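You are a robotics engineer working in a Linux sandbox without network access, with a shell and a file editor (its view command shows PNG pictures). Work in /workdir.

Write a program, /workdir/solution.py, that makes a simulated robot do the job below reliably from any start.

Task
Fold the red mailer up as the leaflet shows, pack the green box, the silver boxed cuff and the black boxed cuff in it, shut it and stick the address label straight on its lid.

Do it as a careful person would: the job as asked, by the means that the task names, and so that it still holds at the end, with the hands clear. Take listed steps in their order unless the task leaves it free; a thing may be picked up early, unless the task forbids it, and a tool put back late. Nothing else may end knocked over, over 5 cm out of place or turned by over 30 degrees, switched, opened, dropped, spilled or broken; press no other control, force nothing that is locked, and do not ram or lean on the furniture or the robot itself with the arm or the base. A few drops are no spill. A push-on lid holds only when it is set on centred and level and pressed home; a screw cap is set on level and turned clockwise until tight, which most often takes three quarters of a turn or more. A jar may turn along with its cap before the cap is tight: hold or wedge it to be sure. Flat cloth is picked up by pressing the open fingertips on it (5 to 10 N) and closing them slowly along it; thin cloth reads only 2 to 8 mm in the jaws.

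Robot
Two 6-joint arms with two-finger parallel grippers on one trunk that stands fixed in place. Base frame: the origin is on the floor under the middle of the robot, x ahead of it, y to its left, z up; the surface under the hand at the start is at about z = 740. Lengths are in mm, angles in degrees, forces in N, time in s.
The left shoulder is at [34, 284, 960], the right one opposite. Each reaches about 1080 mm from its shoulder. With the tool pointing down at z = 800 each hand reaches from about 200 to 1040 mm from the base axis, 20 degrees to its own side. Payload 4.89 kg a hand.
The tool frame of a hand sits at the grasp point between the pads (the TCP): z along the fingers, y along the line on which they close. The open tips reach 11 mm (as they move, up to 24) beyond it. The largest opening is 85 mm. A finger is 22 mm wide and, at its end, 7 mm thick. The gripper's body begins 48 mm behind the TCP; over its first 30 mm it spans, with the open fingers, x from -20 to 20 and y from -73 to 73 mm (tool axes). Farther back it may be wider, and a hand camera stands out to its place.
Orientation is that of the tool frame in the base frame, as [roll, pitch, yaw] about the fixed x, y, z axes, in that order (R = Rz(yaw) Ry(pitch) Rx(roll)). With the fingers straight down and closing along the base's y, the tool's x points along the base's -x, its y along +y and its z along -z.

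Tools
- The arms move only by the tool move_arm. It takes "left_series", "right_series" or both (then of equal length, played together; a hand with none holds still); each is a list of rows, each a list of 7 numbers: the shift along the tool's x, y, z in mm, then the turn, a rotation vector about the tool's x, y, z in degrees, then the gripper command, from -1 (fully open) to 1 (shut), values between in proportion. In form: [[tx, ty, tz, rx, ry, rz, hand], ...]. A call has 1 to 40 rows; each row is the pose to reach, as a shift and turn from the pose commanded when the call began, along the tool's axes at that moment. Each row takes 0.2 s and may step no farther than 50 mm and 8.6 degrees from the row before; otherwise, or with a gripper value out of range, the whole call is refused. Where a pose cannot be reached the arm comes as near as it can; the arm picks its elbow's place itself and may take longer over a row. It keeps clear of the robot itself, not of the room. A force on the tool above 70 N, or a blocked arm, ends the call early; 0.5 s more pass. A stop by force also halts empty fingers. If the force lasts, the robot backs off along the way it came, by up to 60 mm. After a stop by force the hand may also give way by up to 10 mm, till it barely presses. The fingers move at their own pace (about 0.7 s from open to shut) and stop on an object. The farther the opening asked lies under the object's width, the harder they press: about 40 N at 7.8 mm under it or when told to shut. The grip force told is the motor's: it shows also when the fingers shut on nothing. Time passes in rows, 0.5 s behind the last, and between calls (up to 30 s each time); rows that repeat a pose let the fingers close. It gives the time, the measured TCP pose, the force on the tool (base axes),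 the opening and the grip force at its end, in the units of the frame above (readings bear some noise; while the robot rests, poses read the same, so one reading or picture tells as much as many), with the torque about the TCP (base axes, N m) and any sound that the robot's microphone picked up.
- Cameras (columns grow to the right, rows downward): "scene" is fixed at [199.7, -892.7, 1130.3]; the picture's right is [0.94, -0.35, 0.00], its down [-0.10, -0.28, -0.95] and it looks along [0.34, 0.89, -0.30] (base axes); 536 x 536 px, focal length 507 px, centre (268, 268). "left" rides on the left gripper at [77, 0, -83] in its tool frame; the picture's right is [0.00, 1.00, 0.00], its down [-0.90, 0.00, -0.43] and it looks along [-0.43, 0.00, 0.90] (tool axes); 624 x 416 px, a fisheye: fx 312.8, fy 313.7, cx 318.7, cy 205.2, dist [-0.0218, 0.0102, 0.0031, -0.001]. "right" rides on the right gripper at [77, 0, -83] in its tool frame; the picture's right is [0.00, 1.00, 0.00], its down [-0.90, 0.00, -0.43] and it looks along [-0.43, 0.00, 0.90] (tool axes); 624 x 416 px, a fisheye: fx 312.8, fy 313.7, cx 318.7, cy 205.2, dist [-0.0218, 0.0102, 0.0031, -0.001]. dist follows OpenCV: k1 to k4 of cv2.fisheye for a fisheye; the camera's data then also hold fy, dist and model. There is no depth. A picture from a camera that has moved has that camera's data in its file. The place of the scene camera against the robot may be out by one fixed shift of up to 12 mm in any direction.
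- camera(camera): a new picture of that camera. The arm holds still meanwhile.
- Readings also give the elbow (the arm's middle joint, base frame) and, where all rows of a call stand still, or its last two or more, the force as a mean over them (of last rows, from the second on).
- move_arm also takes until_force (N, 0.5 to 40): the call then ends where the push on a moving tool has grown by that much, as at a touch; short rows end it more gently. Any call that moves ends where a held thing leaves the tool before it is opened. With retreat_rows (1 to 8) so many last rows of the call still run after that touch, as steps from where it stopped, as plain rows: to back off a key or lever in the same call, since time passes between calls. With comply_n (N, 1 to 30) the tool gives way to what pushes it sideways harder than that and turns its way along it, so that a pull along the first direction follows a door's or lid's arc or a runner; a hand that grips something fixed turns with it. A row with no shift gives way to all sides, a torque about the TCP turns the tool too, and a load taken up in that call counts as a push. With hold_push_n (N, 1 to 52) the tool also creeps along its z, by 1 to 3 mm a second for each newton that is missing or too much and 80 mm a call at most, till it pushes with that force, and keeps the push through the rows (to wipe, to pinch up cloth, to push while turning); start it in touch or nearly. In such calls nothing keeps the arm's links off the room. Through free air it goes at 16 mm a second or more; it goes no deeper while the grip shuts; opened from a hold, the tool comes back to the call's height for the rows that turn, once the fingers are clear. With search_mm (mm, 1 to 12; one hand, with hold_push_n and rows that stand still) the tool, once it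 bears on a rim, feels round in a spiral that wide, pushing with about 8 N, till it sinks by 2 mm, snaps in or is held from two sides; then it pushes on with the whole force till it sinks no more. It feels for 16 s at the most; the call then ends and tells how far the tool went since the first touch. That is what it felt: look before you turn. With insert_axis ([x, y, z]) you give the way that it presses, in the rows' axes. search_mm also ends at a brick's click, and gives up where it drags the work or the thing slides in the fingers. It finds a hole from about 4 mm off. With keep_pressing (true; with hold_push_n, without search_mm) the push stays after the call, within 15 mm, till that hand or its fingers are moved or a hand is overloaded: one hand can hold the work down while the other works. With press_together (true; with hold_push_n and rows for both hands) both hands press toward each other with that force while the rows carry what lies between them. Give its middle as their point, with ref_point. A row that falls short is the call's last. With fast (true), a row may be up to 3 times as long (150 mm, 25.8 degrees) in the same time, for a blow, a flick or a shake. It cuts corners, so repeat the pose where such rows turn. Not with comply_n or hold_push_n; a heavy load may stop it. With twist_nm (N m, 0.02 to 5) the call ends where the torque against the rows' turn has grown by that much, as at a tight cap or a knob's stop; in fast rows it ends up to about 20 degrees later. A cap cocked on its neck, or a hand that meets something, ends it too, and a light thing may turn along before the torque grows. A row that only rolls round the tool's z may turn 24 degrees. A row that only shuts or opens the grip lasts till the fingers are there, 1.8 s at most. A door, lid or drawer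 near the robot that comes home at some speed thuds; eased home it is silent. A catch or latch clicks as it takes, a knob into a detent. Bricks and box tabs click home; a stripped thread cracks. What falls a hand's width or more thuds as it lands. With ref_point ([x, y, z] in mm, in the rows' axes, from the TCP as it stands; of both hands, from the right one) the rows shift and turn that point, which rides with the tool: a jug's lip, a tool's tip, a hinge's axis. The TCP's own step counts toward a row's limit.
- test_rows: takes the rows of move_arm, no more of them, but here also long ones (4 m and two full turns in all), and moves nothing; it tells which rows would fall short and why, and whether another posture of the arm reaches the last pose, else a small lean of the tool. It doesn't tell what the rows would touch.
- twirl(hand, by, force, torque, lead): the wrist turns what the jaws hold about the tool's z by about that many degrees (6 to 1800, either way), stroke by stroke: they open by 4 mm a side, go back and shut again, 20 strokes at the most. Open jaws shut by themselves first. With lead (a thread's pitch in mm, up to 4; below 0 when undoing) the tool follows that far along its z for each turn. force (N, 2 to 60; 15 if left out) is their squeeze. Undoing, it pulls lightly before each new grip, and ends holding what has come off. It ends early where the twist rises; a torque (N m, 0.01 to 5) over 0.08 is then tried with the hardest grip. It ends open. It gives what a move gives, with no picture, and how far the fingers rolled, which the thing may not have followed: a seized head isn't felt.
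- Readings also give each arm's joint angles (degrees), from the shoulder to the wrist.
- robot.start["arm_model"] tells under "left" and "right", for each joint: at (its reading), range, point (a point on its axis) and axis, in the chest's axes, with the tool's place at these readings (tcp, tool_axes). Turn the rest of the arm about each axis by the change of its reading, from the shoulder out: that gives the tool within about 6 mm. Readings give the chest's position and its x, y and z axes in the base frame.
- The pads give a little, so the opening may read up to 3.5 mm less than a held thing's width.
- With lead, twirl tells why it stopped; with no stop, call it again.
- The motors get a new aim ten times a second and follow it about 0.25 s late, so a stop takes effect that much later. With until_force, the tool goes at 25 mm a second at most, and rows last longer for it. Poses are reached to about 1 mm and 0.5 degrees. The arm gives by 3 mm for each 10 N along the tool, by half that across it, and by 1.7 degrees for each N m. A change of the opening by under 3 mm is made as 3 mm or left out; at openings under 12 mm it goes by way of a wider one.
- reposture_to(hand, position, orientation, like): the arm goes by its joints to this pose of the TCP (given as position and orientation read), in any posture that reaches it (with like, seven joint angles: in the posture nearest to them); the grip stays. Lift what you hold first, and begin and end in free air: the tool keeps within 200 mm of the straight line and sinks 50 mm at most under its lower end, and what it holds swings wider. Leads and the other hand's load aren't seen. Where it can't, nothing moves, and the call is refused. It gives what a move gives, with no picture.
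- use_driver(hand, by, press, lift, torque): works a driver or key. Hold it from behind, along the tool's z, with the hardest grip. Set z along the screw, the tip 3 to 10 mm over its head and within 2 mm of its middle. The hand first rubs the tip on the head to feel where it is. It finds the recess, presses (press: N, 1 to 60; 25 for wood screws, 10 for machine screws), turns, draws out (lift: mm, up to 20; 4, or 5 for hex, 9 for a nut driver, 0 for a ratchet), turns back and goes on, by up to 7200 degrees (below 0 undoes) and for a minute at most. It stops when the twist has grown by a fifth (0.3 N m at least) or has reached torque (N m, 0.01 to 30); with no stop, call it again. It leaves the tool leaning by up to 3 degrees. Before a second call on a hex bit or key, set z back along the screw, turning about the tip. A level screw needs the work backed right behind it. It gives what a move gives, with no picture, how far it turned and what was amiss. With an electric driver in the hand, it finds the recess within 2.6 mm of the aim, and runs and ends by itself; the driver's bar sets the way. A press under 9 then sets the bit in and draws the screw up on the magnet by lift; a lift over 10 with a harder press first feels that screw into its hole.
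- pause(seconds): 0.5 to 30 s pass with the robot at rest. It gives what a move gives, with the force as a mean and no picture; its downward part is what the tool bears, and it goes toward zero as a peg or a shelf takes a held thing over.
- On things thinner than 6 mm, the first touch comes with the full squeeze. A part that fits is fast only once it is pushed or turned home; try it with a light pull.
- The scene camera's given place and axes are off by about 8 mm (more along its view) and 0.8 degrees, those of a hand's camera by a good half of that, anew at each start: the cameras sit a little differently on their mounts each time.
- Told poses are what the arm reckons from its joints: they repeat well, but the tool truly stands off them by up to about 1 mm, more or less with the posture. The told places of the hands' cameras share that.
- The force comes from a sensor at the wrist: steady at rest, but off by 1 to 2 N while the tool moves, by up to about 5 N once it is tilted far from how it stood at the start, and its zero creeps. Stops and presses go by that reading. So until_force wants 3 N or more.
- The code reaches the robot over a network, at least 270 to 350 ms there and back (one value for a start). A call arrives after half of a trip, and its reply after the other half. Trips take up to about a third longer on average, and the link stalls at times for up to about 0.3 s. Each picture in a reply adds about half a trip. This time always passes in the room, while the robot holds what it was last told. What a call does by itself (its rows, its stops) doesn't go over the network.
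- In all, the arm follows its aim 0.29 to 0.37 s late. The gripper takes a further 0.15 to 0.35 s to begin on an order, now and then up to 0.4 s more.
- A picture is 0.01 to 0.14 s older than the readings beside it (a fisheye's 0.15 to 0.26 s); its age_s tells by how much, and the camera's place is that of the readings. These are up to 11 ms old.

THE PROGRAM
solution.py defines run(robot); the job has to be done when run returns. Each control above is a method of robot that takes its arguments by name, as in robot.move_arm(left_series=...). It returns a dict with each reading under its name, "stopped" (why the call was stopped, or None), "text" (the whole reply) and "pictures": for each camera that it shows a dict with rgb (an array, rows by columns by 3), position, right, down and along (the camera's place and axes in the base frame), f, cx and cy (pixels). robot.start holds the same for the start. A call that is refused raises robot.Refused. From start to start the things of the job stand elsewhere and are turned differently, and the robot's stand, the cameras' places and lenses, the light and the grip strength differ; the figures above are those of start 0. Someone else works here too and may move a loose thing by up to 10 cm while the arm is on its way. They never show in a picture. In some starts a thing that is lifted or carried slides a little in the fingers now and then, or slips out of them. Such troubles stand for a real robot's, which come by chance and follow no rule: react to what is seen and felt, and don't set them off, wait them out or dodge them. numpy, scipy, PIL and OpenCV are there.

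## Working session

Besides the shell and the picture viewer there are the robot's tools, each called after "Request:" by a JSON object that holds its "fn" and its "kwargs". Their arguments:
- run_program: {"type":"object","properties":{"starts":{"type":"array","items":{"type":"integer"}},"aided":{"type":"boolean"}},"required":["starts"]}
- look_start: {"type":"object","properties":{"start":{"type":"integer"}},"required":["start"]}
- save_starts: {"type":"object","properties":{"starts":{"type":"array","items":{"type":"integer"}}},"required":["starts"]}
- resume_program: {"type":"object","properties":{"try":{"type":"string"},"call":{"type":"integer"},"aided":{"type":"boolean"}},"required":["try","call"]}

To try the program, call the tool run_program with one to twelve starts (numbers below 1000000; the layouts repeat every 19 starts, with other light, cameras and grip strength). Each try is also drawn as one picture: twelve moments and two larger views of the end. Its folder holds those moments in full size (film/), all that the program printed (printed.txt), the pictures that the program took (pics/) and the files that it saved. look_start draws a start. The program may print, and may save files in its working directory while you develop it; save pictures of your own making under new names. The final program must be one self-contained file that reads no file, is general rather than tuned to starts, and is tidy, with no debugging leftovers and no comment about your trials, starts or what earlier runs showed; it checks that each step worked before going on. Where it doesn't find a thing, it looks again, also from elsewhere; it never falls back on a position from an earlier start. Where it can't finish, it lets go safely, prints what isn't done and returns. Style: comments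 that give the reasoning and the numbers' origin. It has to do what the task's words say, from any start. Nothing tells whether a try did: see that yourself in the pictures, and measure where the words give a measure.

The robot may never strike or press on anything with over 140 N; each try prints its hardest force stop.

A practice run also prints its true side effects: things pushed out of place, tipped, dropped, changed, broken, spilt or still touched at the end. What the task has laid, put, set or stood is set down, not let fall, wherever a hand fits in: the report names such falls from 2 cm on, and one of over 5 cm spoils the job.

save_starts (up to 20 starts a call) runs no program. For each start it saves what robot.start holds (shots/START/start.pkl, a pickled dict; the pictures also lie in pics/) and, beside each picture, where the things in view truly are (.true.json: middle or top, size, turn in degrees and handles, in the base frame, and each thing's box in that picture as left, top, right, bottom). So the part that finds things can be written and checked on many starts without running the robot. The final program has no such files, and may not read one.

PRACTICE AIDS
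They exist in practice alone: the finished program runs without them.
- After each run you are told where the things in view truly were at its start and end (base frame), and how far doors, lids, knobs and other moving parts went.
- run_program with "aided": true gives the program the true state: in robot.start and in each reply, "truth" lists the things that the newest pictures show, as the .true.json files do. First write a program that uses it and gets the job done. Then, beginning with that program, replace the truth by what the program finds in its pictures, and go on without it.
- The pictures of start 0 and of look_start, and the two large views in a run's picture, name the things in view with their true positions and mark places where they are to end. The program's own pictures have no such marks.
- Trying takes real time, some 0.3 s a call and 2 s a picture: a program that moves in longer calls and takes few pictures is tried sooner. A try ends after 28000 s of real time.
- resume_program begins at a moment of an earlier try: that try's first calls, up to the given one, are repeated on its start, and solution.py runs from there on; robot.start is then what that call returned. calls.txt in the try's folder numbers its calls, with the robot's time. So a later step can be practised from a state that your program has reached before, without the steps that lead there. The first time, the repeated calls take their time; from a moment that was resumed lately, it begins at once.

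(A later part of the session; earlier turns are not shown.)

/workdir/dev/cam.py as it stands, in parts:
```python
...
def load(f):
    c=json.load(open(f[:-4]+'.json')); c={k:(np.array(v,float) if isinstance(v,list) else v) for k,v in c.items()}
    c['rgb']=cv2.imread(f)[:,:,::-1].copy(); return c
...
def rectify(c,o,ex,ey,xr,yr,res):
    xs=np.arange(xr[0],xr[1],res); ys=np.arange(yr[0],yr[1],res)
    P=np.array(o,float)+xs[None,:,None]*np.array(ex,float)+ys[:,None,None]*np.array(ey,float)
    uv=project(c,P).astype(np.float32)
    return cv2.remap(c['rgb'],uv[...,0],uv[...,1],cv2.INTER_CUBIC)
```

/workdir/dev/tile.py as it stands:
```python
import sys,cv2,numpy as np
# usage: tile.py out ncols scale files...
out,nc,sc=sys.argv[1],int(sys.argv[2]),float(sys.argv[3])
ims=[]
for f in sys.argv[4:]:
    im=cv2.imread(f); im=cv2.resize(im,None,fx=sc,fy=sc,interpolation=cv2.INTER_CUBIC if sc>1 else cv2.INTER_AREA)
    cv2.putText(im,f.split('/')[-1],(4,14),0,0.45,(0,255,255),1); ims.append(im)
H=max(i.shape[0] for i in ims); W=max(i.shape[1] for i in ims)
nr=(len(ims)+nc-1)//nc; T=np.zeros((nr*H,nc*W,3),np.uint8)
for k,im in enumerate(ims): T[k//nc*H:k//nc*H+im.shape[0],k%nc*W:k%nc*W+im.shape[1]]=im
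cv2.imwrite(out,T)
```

View /workdir/tmp/a.png

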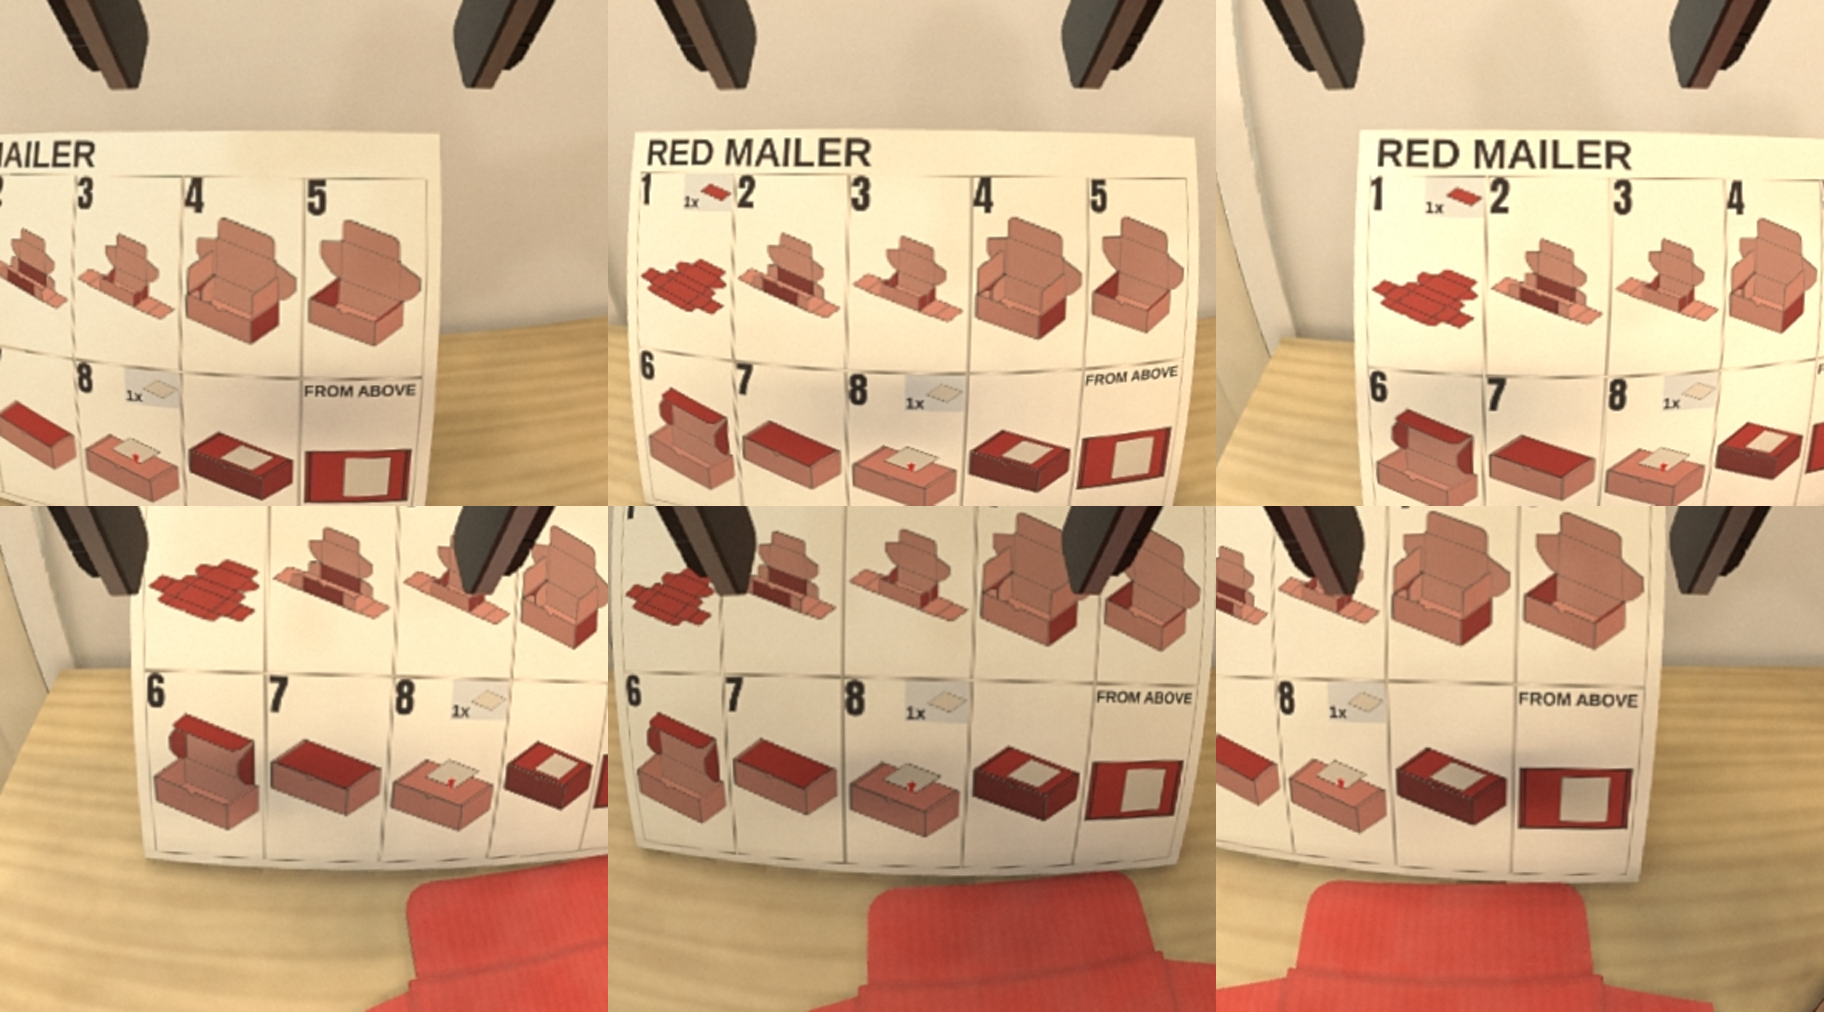

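```bash
cd /workdir; python3 - <<'E'
import sys; sys.path.insert(0,'dev')
from cam import *
a=np.radians(1.5); ex=np.array([np.cos(a),np.sin(a),0]); ey=np.array([-np.sin(a),np.cos(a),0])
o=np.array([531,-30,743.])
def rec(f,xr,yr,res=0.4):
    c=load(f)
    # image: columns = -y (right is robot's right), rows = -x
    im=rectify(c,o,-ey,-ex,(-yr[1],-yr[0]),(-xr[1],-xr[0]),res)[:,:,::-1].copy()
    for y in range(-300,301,20):
        if yr[0]<=y<=yr[1]:
            u=int((yr[1]-y)/res); cv2.line(im,(u,0),(u,12),(0,0,0),1); cv2.putText(im,str(y),(u-12,24),0,0.35,(0,0,0),1)
    for x in range(-200,401,20):
        if xr[0]<=x<=xr[1]:
            v=int((xr[1]-x)/res); cv2.line(im,(0,v),(12,v),(0,0,0),1); cv2.putText(im,str(x),(14,v+4),0,0.35,(0,0,0),1)
    return im
A=rec('runs/003_start0/pics/021_right.png',(100,370),(-300,300))
B=rec('runs/002_start0/pics/013_right.png',(-160,160),(-300,300))
cv2.imwrite('tmp/a.png',np.vstack([A,B]))
E
P=runs/003_start0/pics; python3 dev/tile.py tmp/b.png 2 1.3 $P/025_left.png $P/028_left.png
```

```text
(no output)
```

View /workdir/tmp/a.png

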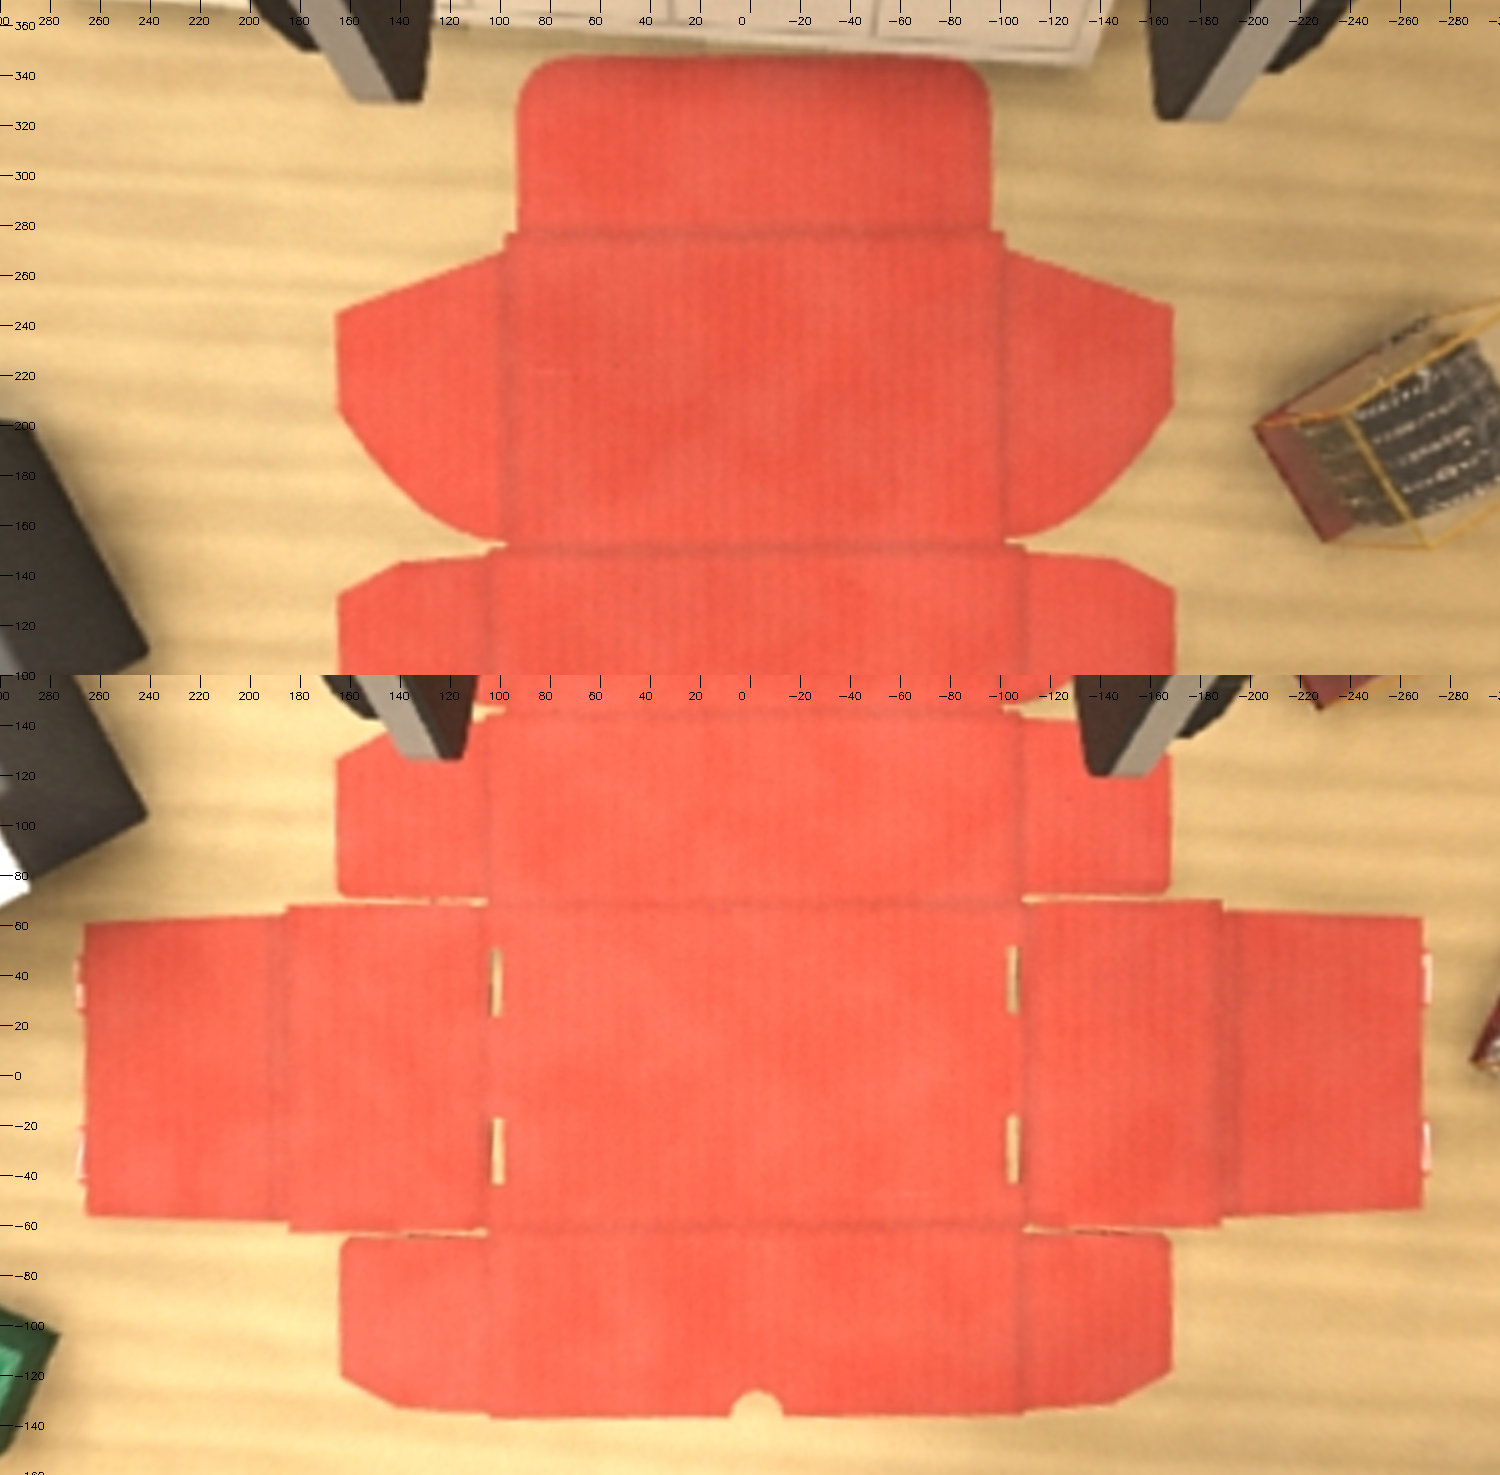

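View /workdir/tmp/b.png

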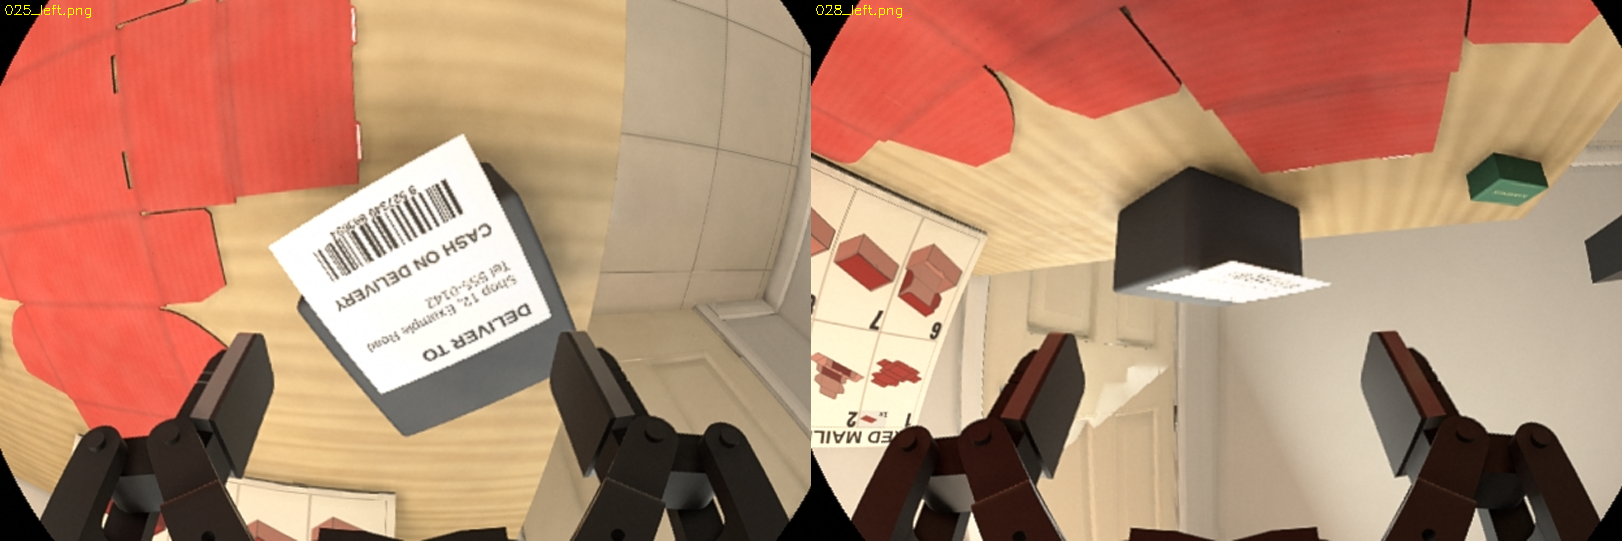

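```bash
cd /workdir; cat > dev/lib.py <<'E'
import numpy as np, cv2, pickle, json
from scipy.spatial.transform import Rotation as Rot
np.set_printoptions(precision=1,suppress=True,linewidth=200)
def rpy(o): return Rot.from_euler('xyz', o, degrees=True).as_matrix()
def rot(axis, deg):
    a=np.array(axis,float); return Rot.from_rotvec(a/np.linalg.norm(a)*np.radians(deg)).as_matrix()
X,Y,Z=np.eye(3)
DOWN=np.diag([-1.,1.,-1.])
def V(*a): return np.array(a,float)
def frame(z,y):
    z=np.array(z,float); z/=np.linalg.norm(z); y=np.array(y,float); y=y-z*(y@z); y/=np.linalg.norm(y)
    return np.column_stack([np.cross(y,z),y,z])
def gcmd(gap): return float(np.clip(1-2*gap/85,-1,1))
class Arms:
    def __init__(s,robot):
        s.r=robot; s.last=robot.start; s.cmd={}; s.gap={}
        for h in ('left','right'):
            s.cmd[h]=s.pose(h); g=s.last[h+'_finger_gap']; s.gap[h]=0 if g<4 else min(85,g)
    def pose(s,h): return np.array(s.last[h+'_position'],float), rpy(s.last[h+'_orientation'])
    def force(s,h): return np.array(s.last[h+'_force'],float)
    def play(s,step=40,turn=8,**kw):
        W={h:kw.pop(h) for h in ('left','right') if h in kw}
        n=max(len(w) for w in W.values())
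        cur={h:(*s.cmd[h],s.gap[h]) for h in W}; rows={h:[] for h in W}
        for i in range(n):
            nxt={}; m=1
            for h in W:
                w=W[h][min(i,len(W[h])-1)]; w=tuple(w)+(None,)*(3-len(w))
                nxt[h]=tuple(c if v is None else v for c,v in zip(cur[h],w))
                m=max(m,np.ceil(np.linalg.norm(nxt[h][0]-cur[h][0])/step-1e-6),np.ceil(np.degrees(Rot.from_matrix(cur[h][1].T@nxt[h][1]).magnitude())/turn-1e-6))
            for h in W:
                (p0,R0,g0),(p1,R1,g1)=cur[h],nxt[h]; rv=Rot.from_matrix(R0.T@R1).as_rotvec()
                for k in range(1,int(m)+1):
                    rows[h].append((p0+(p1-p0)*k/m,R0@Rot.from_rotvec(rv*k/m).as_matrix(),g0+(g1-g0)*k/m))
            cur=nxt
        N=len(next(iter(rows.values())))
        for a in range(0,N,40):
            args={}
            for h in W:
                p0,R0=s.cmd[h]
                args[h+'_series']=[[*map(float,R0.T@(p-p0)),*map(float,Rot.from_matrix(R0.T@R).as_rotvec(degrees=True)),gcmd(g)] for p,R,g in rows[h][a:a+40]]
            s.last=s.r.move_arm(**args,**kw)
            for h in W:
                p,R,g=rows[h][a:a+40][-1]; s.gap[h]=g
                s.cmd[h]=s.pose(h) if s.last['stopped'] or 'hold_push_n' in kw else (p,R)
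            if s.last['stopped']: print('STOP',s.last['stopped']); break
        return s.last
    def go(s,h,p=None,R=None,g=None,**kw):
        return s.play(**{h:[(None if p is None else np.array(p,float),R,g)]},**kw)
    def truth(s,cams=('scene',)):
        T={}
        for c in cams:
            for t in s.r.camera(camera=c).get('truth',[]): T[t['name'].replace('red mailer ','')]=t
        return T
    def show(s,tag='',cams=('scene',)):
        T=s.truth(cams); m=T.get('red mailer')
        ab=lambda n:''.join(w[0] for w in n.split())
        print(tag,'|',m and (m['centre'],m['yaw'],m['tilt']),' '.join(f"{ab(n)}={t['now']:.0f}" for n,t in sorted(T.items()) if 'now' in t and abs(t['now'])>.5),'| F',s.force('left'),s.force('right'))
        return T
E
cat dev/lib.py > solution.py; cat >> solution.py <<'E'
def run(robot):
    A=Arms(robot)
    # gripper silhouettes: right camera looks at the left gripper
    A.go('left',[560,60,900],DOWN@rot(Z,0))
    Rr=frame([0,1,0],[1,0,0]); 
    if Rr[2,0]<0: Rr=frame([0,1,0],[-1,0,0])
    Rr=Rr@rot(Y,25.5)
    A.go('right',[560,-120,940],Rr)
    for yaw,g in ((0,0),(-90,0),(-90,30),(-90,60),(-90,85)):
        A.go('left',None,rot(Z,yaw)@DOWN,g); r=robot.pause(seconds=1); A.last=r
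        robot.camera(camera='right'); print(yaw,g,r['left_position'],r['left_orientation'],r['left_finger_gap'])
    A.go('right',[450,-250,940],DOWN)
    M=rot(Z,1.5); o=V(531,-30,740)
    W=lambda x,y,z:o+M@V(x,y,z)
    A.go('left',W(20,80,60),M@rot(X,-15)@DOWN,0); robot.pause(seconds=1)
    r=A.go('left',W(20,80,10),until_force=5); print(r['text'])
    r=A.go('left',hold_push_n=15,keep_pressing=True); print(r['text'])
    A.show('held')
    A.go('right',W(-165,-60,60),M@rot(Z,90)@DOWN,0); robot.pause(seconds=1)
    r=A.go('right',W(-165,-60,10),until_force=4); print(r['right_position'],r['right_force'])
    z=r['right_position'][2]-740+1
    A.go('right',W(-165,-60,z)); print(A.pose('right')[0],A.force('right'))
    r=A.go('right',W(-140,-60,z),until_force=4); print(M.T@(A.pose('right')[0]-o),A.force('right'))
    A.show('touch',('scene','right'))
    p=M.T@(A.pose('right')[0]-o); rad=-66.5-p[0]-7
    for a in (5,10,15,20,30):
        t=np.radians(a)
        A.go('right',W(-66.5-7-(rad-.5)*np.cos(t),-60,z+rad*np.sin(t)),step=4)
        A.show(a)
E
```

```text
(no output)
```

Request:
{"fn": "run_program", "kwargs": {"starts": [0], "aided": true}}

```text
start 0: the program ran to its end; ended at 65 s after 40 calls; force stops 0; side effects: po mailer is still touched; picture: runs/004_start0/film.png
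truly, at the start (base frame, mm): red mailer middle [531.0, -30.0, 741.0], turned -89.0 degrees; green box middle [397.0, 284.0, 751.0], turned -23.0 degrees; red mailer inside top [535.0, -30.0, 743.0], turned -89.0 degrees; boxed cuff middle [547.0, -377.0, 774.0], turned 65.0 degrees; boxed cuff middle [730.0, -280.0, 774.0], turned -57.0 degrees; address label middle [614.0, 282.0, 815.0], turned -61.0 degrees; red mailer right inner wall middle [537.0, -268.0, 741.0], turned to 0.0 degrees (shut 90.0, open 0.0); label feeder middle [643.0, 298.0, 777.0], turned -61.0 degrees; red mailer right wall top middle [536.0, -226.0, 741.0], turned to 0.0 degrees (shut 90.0, open 0.0); red mailer left back ear middle [632.0, 113.0, 741.0], turned to 0.0 degrees (shut 90.0, open 0.0); red mailer right outer wall middle [535.0, -183.0, 741.0], turned to -0.0 degrees (shut 90.0, open 0.0); red mailer left lid wing middle [738.0, 107.0, 741.0], turned to 0.0 degrees (shut 90.0, open 0.0); red mailer left wall top middle [526.0, 166.0, 741.0], turned to 0.0 degrees (shut 90.0, open 0.0); red mailer left inner wall middle [525.0, 208.0, 741.0], turned to 0.0 degrees (shut 90.0, open 0.0); red mailer right front ear middle [430.0, -173.0, 741.0], turned to -0.0 degrees (shut 90.0, open 0.0); red mailer left outer wall middle [527.0, 123.0, 741.0], turned to -0.0 degrees (shut 90.0, open 0.0)
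truly, at the end (base frame, mm): red mailer middle [531.0, -30.0, 741.0], turned -89.0 degrees; green box middle [397.0, 284.0, 751.0], turned -23.0 degrees; red mailer inside top [535.0, -30.0, 743.0], turned -89.0 degrees; boxed cuff middle [541.0, -372.0, 774.0], turned 65.0 degrees; boxed cuff middle [730.0, -280.0, 774.0], turned -57.0 degrees; address label middle [614.0, 282.0, 815.0], turned -61.0 degrees; red mailer left outer wall middle [527.0, 123.0, 741.0], turned to 0.0 degrees (shut 90.0, open 0.0); red mailer front wall middle [425.0, -33.0, 742.0], turned to 0.0 degrees (shut 90.0, open 0.0); red mailer left back ear middle [632.0, 113.0, 741.0], turned to 0.0 degrees (shut 90.0, open 0.0); red mailer right front ear middle [430.0, -173.0, 742.0], turned to 0.0 degrees (shut 90.0, open 0.0); red mailer back wall middle [637.0, -27.0, 741.0], turned to 0.0 degrees (shut 90.0, open 0.0); red mailer left wall top middle [526.0, 166.0, 741.0], turned to -0.0 degrees (shut 90.0, open 0.0); red mailer left front ear middle [423.0, 107.0, 742.0], turned to 0.0 degrees (shut 90.0, open 0.0); red mailer left inner wall middle [525.0, 208.0, 742.0], turned to -0.0 degrees (shut 90.0, open 0.0); red mailer right outer wall middle [535.0, -183.0, 741.0], turned to -0.0 degrees (shut 90.0, open 0.0); red mailer left lid wing middle [738.0, 107.0, 741.0], turned to 0.0 degrees (shut 90.0, open 0.0)
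truly, parts that move: red mailer right inner wall turns from 90 (shut) to 0 (open) degrees: 0 at the start, 0 to 0 on the way, 0 at the end; red mailer right wall top turns from 90 (shut) to 0 (open) degrees: 0 at the start, 0 to 0 on the way, 0 at the end; red mailer left back ear turns from 90 (shut) to 0 (open) degrees: 0 at the start, 0 to 0 on the way, 0 at the end; red mailer right outer wall turns from 90 (shut) to 0 (open) degrees: -0 at the start, -0 to -0 on the way, -0 at the end; red mailer left lid wing turns from 90 (shut) to 0 (open) degrees: 0 at the start, 0 to 0 on the way, 0 at the end; red mailer left wall top turns from 90 (shut) to 0 (open) degrees: 0 at the start, 0 to 0 on the way, -0 at the end; red mailer left inner wall turns from 90 (shut) to 0 (open) degrees: 0 at the start, 0 to 0 on the way, -0 at the end; red mailer right front ear turns from 90 (shut) to 0 (open) degrees: -0 at the start, -0 to -0 on the way, 0 at the end
.4, 940.3]
right_orientation: [179.8, 0.2, 179.7]
right_force: [0.1, -0.2, 0.3]
right_ft_torque: [0.02, 0.01, 0.01]
right_finger_gap: 85.1
right_finger_force: 0.0
right_joint angles: [5.2, -4.5, 0.0, 125.5, 121.2, 89.8, 5.5]
right_elbow: [26.1, -416.3, 1384.1]
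left joints allow a turn about the tool's z of: [190.0, -150.0]
chest position: [-0.1, -0.3, 960.1]
chest axes: [[1.0, 0.0, 0.0], [0.0, 1.0, 0.0], [0.0, 0.0, 1.0]]
hardest press of base, trunk or arm so far: 49 N
stops so far: 1
stopped in row 2 (left hand): the force on the tool changed by as much as was asked; the commanded pose now lies on the row's line, as far along as the tool got
time_s: 42.1
left_position: [548.8, 50.3, 766.3]
left_orientation: [-165.0, 0.2, -178.6]
left_force: [-1.5, 3.0, 9.5]
left_still pressing with: 15
left_ft_torque: [0.02, -0.01, -0.02]
left_finger_gap: 0.0
left_finger_force: 32.3
left_joint angles: [18.8, 33.9, 0.0, 111.4, 150.8, 76.0, 20.8]
left_elbow: [281.9, 336.8, 1312.9]
right_position: [449.5, -249.3, 940.4]
right_orientation: [179.8, 0.2, 179.7]
right_force: [0.4, -0.1, 0.6]
right_ft_torque: [0.01, 0.05, 0.01]
right_finger_gap: 85.1
right_finger_force: 0.0
right_joint angles: [5.2, -4.5, 0.0, 125.5, 121.2, 89.8, 5.5]
right_elbow: [26.1, -416.3, 1384.1]
left joints allow a turn about the tool's z of: [190.0, -150.0]
chest position: [-0.3, -0.3, 960.1]
chest axes: [[1.0, 0.0, 0.0002], [0.0, 1.0, 0.0], [-0.0002, 0.0, 1.0]]
hardest press of base, trunk or arm so far: 49 N
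stops so far: 1
held | ([531.0, -30.0, 741.0], -89.0, 0)  | F [-1.5  3.   9.5] [ 0.4 -0.1  0.6]
STOP stopped in row 2 (right hand): the force on the tool changed by as much as was asked; the commanded pose now lies on the row's line, as far along as the tool got
[368.3, -92.8, 763.7] [0.6, -0.1, 1.3]
[367.5 -93.9 764.8] [-0.1 -0.2  0.5]
STOP stopped in row 1 (right hand): the force on the tool changed by as much as was asked; the commanded pose now lies on the row's line, as far along as the tool got
[-151.8  -59.9   24.1] [ 0.3 -0.1  0.3]
touch | ([531.0, -30.0, 741.0], -89.0, 0)  | F [-2.4  4.1 14.8] [ 0.3 -0.1  0.3]
5 | ([531.0, -30.0, 741.0], -89.0, 0)  | F [-2.5  3.6 14.3] [ 0.4 -0.2 -0.5]
10 | ([531.0, -30.0, 741.0], -89.0, 0)  | F [-2.5  3.6 14.9] [0.4 0.2 0. ]
15 | ([531.0, -30.0, 741.0], -89.0, 0)  | F [-2.9  3.8 15.2] [ 0.2  0.3 -0.2]
20 | ([531.0, -30.0, 741.0], -89.0, 0)  | F [-2.5  3.4 14.5] [ 0.  -0.7 -0.3]
30 | ([531.0, -30.0, 741.0], -89.0, 0)  | F [-2.2  3.5 14.4] [-0.1  0.2  0.1]
```

```bash
cd /workdir; head -8 runs/004_start0/printed.txt; ls runs/004_start0/pics/*right.png; P=runs/004_start0/pics; python3 dev/tile.py tmp/a.png 3 1.0 $(ls $P/*right.png | tail -n +2)
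```

```text
STOP stopped in row 17 (right hand): the arm was blocked (hand on something outside); the commanded pose is now the measured one
0 0 [559.7, 59.8, 899.8] [180.0, 0.0, 180.0] 0.0
-90 0 [560.1, 59.8, 900.0] [-179.9, 0.1, 90.0] 0.0
-90 30 [560.0, 59.8, 900.0] [-179.9, 0.1, 90.0] 29.9
-90 60 [560.0, 59.9, 900.1] [-179.9, 0.1, 90.0] 60.1
-90 85 [559.9, 59.9, 900.1] [-179.9, 0.1, 90.0] 84.7
STOP stopped in row 2 (left hand): the force on the tool changed by as much as was asked; the commanded pose now lies on the row's line, as far along as the tool got
time_s: 41.0
runs/004_start0/pics/000_right.png
runs/004_start0/pics/006_right.png
runs/004_start0/pics/010_right.png
runs/004_start0/pics/014_right.png
runs/004_start0/pics/017_right.png
runs/004_start0/pics/021_right.png
runs/004_start0/pics/038_right.png
```

View /workdir/tmp/a.png

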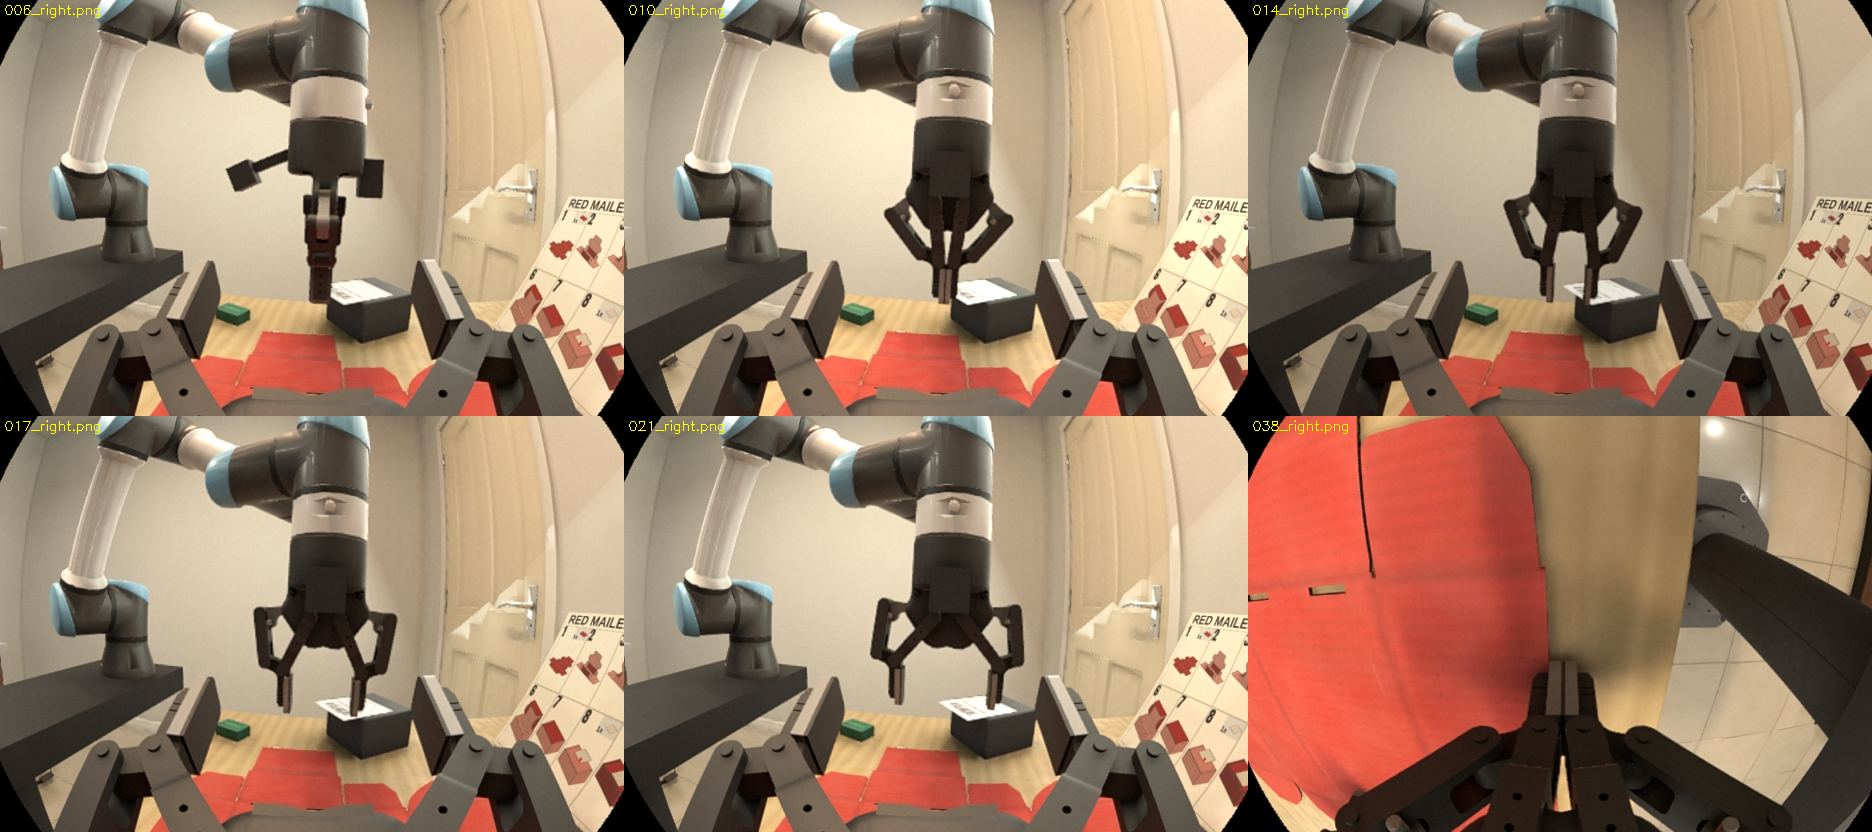

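View /workdir/runs/004_start0/film.png

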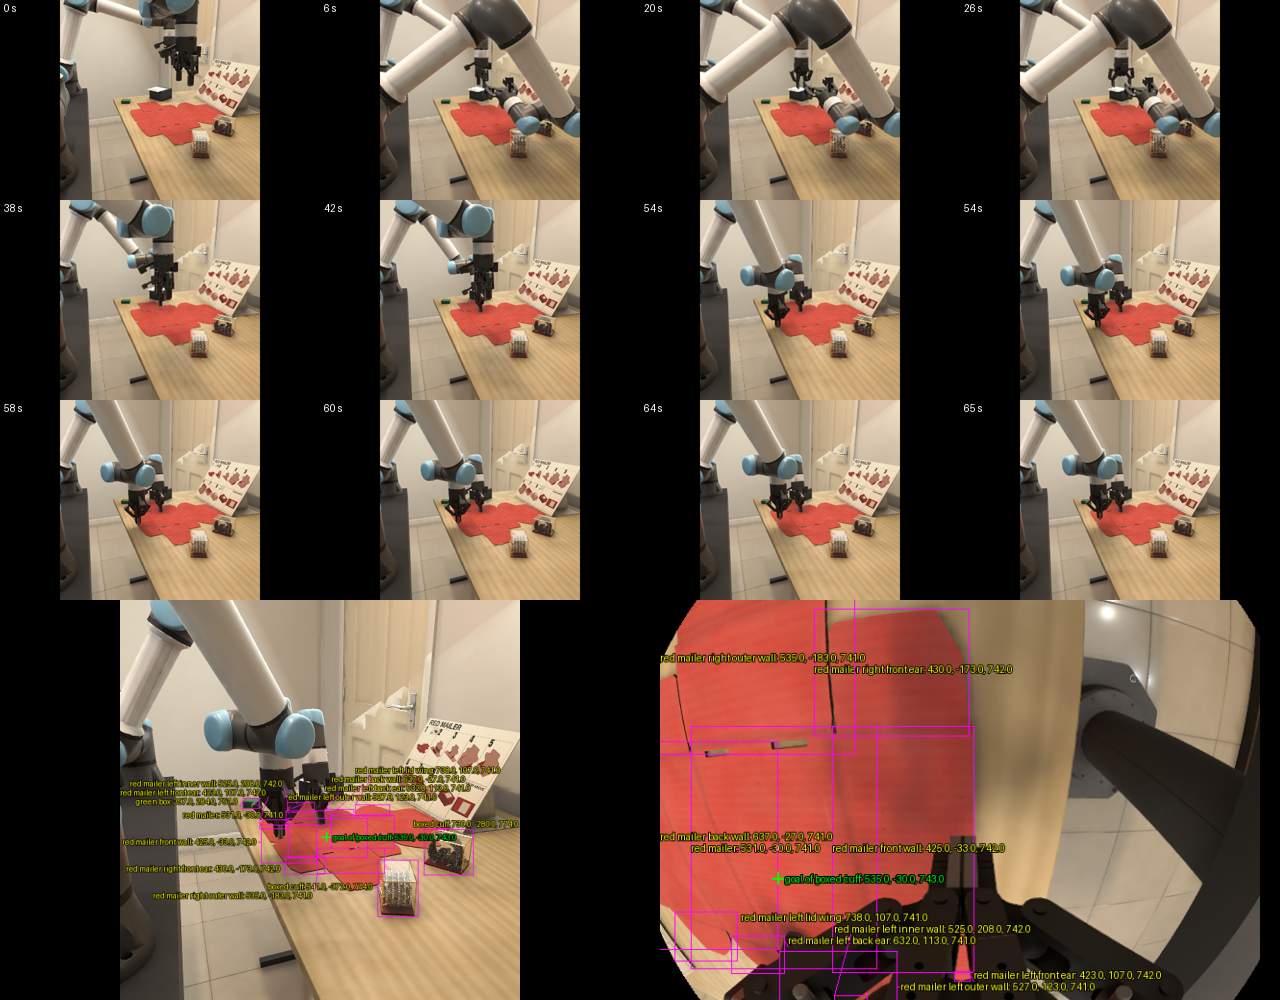

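```bash
cd /workdir; python3 - <<'E'
import sys; sys.path.insert(0,'dev')
from cam import *
out=[]
for n in ('006','010','014','017','021'):
    c=load(f'runs/004_start0/pics/{n}_right.png')
    res=0.45; xr=(-105,85) if n=='006' else (-80,80); zr=(-250,35)
    im=rectify(c,[560,60,900],[1,0,0],[0,0,-1],xr,zr,res)[:,:,::-1].copy()
    im=(255*(im/255.)**0.6).astype(np.uint8)
    for x in range(-100,101,20):
        u=int((x-xr[0])/res); cv2.line(im,(u,0),(u,1000),(0,200,0),1); cv2.putText(im,str(x),(u-12,12),0,0.35,(0,0,255),1)
    for z in range(-240,41,20):
        v=int((z-zr[0])/res); cv2.line(im,(0,v),(1000,v),(0,200,0),1); cv2.putText(im,str(z),(0,v-2),0,0.35,(0,0,255),1)
    out.append(im)
cv2.imwrite('tmp/a.png',np.hstack(out))
print(c['position'])
E
```

```text
[ 560.3 -230.7  987.6]
```

View /workdir/tmp/a.png

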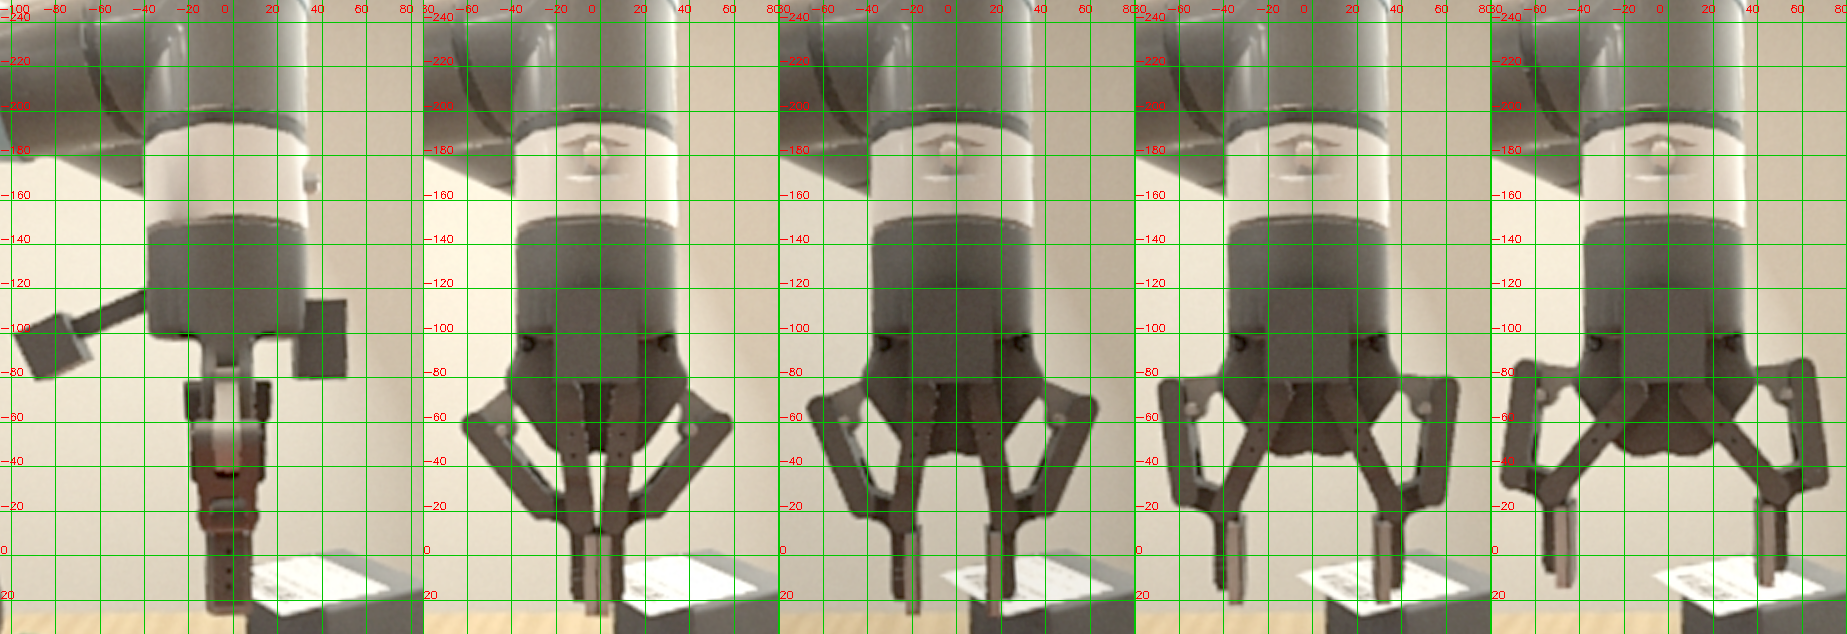

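```bash
cd /workdir; cat dev/lib.py > solution.py; cat >> solution.py <<'E'
def run(robot):
    A=Arms(robot)
    M=rot(Z,1.5); o=V(531,-30,740)
    W=lambda x,y,z:o+M@V(x,y,z)
    L=lambda h:M.T@(A.pose(h)[0]-o)
    A.play(left=[(W(45,80,60),M@rot(X,-25)@rot(Z,180)@DOWN@rot(Z,90),0)],right=[(W(-165,-60,60),M@rot(Z,90)@DOWN,0)]); robot.pause(seconds=1)
    r=A.go('left',W(45,80,10),until_force=5)
    r=A.go('left',hold_push_n=20,keep_pressing=True)
    r=A.go('right',W(-165,-60,10),until_force=4)
    z=r['right_position'][2]-740+1
    A.go('right',W(-165,-60,z))
    r=A.go('right',W(-140,-60,z),until_force=4); print(L('right'))
    p=L('right'); rad=-66.5-p[0]-7
    for d in (0.5,1,1.5):
        A.go('right',W(p[0]+d,-60,z)); A.last=robot.pause(seconds=.5); print(d,L('right'),A.force('right'),A.force('left'))
    for a in (3,6,10,15,20,30,40,50):
        t=np.radians(a)
        A.go('right',W(-66.5-7-(rad-1.5)*np.cos(t),-60,z+rad*np.sin(t)),step=4)
        print(L('right'),end=' '); A.show(a,('right',))
E
```

```text
(no output)
```

Request:
{"fn": "run_program", "kwargs": {"starts": [0], "aided": true}}

```text
start 0: the program ran to its end; ended at 38 s after 29 calls; force stops 0; side effects: po mailer is still touched; picture: runs/005_start0/film.png
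truly, at the start (base frame, mm): red mailer middle [531.0, -30.0, 741.0], turned -89.0 degrees; green box middle [397.0, 284.0, 751.0], turned -23.0 degrees; red mailer inside top [535.0, -30.0, 743.0], turned -89.0 degrees; boxed cuff middle [547.0, -377.0, 774.0], turned 65.0 degrees; boxed cuff middle [730.0, -280.0, 774.0], turned -57.0 degrees; address label middle [614.0, 282.0, 815.0], turned -61.0 degrees; red mailer right inner wall middle [537.0, -268.0, 741.0], turned to 0.0 degrees (shut 90.0, open 0.0); label feeder middle [643.0, 298.0, 777.0], turned -61.0 degrees; red mailer right wall top middle [536.0, -226.0, 741.0], turned to 0.0 degrees (shut 90.0, open 0.0); red mailer left back ear middle [632.0, 113.0, 741.0], turned to 0.0 degrees (shut 90.0, open 0.0); red mailer right outer wall middle [535.0, -183.0, 741.0], turned to -0.0 degrees (shut 90.0, open 0.0); red mailer left lid wing middle [738.0, 107.0, 741.0], turned to 0.0 degrees (shut 90.0, open 0.0); red mailer left wall top middle [526.0, 166.0, 741.0], turned to 0.0 degrees (shut 90.0, open 0.0); red mailer left inner wall middle [525.0, 208.0, 741.0], turned to 0.0 degrees (shut 90.0, open 0.0); red mailer right front ear middle [430.0, -173.0, 741.0], turned to -0.0 degrees (shut 90.0, open 0.0); red mailer left outer wall middle [527.0, 123.0, 741.0], turned to -0.0 degrees (shut 90.0, open 0.0)
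truly, at the end (base frame, mm): red mailer middle [532.0, -32.0, 741.0], turned -89.0 degrees; green box middle [397.0, 284.0, 751.0], turned -23.0 degrees; red mailer inside top [536.0, -32.0, 743.0], turned -89.0 degrees; boxed cuff middle [547.0, -377.0, 774.0], turned 65.0 degrees; boxed cuff middle [730.0, -280.0, 774.0], turned -57.0 degrees; address label middle [614.0, 282.0, 815.0], turned -61.0 degrees; red mailer left back ear middle [633.0, 111.0, 742.0], turned to 0.0 degrees (shut 90.0, open 0.0); red mailer left outer wall middle [528.0, 121.0, 741.0], turned to 0.0 degrees (shut 90.0, open 0.0); red mailer front wall middle [426.0, -35.0, 742.0], turned to -0.0 degrees (shut 90.0, open 0.0); red mailer back wall middle [638.0, -29.0, 741.0], turned to 0.0 degrees (shut 90.0, open 0.0); red mailer right front ear middle [431.0, -175.0, 742.0], turned to 0.0 degrees (shut 90.0, open 0.0); red mailer left wall top middle [527.0, 164.0, 742.0], turned to -0.0 degrees (shut 90.0, open 0.0); red mailer left front ear middle [424.0, 105.0, 742.0], turned to 0.0 degrees (shut 90.0, open 0.0); red mailer left inner wall middle [526.0, 206.0, 742.0], turned to -0.0 degrees (shut 90.0, open 0.0); red mailer left lid wing middle [739.0, 105.0, 742.0], turned to 0.0 degrees (shut 90.0, open 0.0); red mailer right outer wall middle [536.0, -185.0, 742.0], turned to 0.0 degrees (shut 90.0, open 0.0)
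truly, parts that move: red mailer right inner wall turns from 90 (shut) to 0 (open) degrees: 0 at the start, 0 to 0 on the way, 0 at the end; red mailer right wall top turns from 90 (shut) to 0 (open) degrees: 0 at the start, 0 to 0 on the way, 0 at the end; red mailer left back ear turns from 90 (shut) to 0 (open) degrees: 0 at the start, 0 to 0 on the way, 0 at the end; red mailer right outer wall turns from 90 (shut) to 0 (open) degrees: -0 at the start, -0 to -0 on the way, 0 at the end; red mailer left lid wing turns from 90 (shut) to 0 (open) degrees: 0 at the start, 0 to 0 on the way, 0 at the end; red mailer left wall top turns from 90 (shut) to 0 (open) degrees: 0 at the start, 0 to 0 on the way, -0 at the end; red mailer left inner wall turns from 90 (shut) to 0 (open) degrees: 0 at the start, 0 to 0 on the way, -0 at the end; red mailer right front ear turns from 90 (shut) to 0 (open) degrees: -0 at the start, -0 to -0 on the way, 0 at the end
STOP stopped in row 2 (left hand): the force on the tool changed by as much as was asked; the commanded pose now lies on the row's line, as far along as the tool got
STOP stopped in row 2 (right hand): the force on the tool changed by as much as was asked; the commanded pose now lies on the row's line, as far along as the tool got
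STOP stopped in row 1 (right hand): the force on the tool changed by as much as was asked; the commanded pose now lies on the row's line, as far along as the tool got
[-151.5  -59.7   24.4]
0.5 [-150.6  -59.8   24.9] [-0.3 -0.3  1.6] [-2.9  7.1 19.6]
1 [-150.2  -60.    24.9] [-1.4  0.   2.9] [-2.6  7.  19.4]
1.5 [-150.1  -60.1   24.9] [-1.1 -0.2  2.9] [-2.7  6.8 19.6]
[-149.5  -60.2   28.7] 3 | ([532.0, -32.0, 741.0], -89.0, 0)  | F [-2.5  7.  19.3] [-0.1 -0.8  0. ]
[-149.   -59.9   33.3] 6 | ([532.0, -32.0, 741.0], -89.0, 0)  | F [-2.8  6.6 19.5] [ 0.6 -0.5  0. ]
[-148.6  -59.9   38.1] 10 | ([532.0, -32.0, 741.0], -89.0, 0)  | F [-2.8  6.7 19.8] [ 0.2 -0.3 -0.6]
[-146.8  -60.3   44.9] 15 | ([532.0, -32.0, 741.0], -89.0, 0)  | F [-2.4  6.7 19.3] [ 0.2 -0.4 -0.4]
[-145.2  -59.8   51.2] 20 | ([532.0, -32.0, 741.0], -89.0, 0)  | F [-2.4  6.6 19.3] [ 0.4 -0.1  0.2]
[-138.7  -60.2   63.9] 30 | ([532.0, -32.0, 741.0], -89.0, 0)  | F [-2.4  6.4 19.4] [ 0.3  0.  -0.1]
[-131.7  -60.5   75.2] 40 | ([532.0, -32.0, 741.0], -89.0, 0)  | F [-2.3  6.5 19.2] [-0.3 -0.1 -0.1]
[-122.1  -60.2   84.6] 50 | ([532.0, -32.0, 741.0], -89.0, 0)  | F [-2.6  6.4 20. ] [ 0.1 -0.1  0.2]
```

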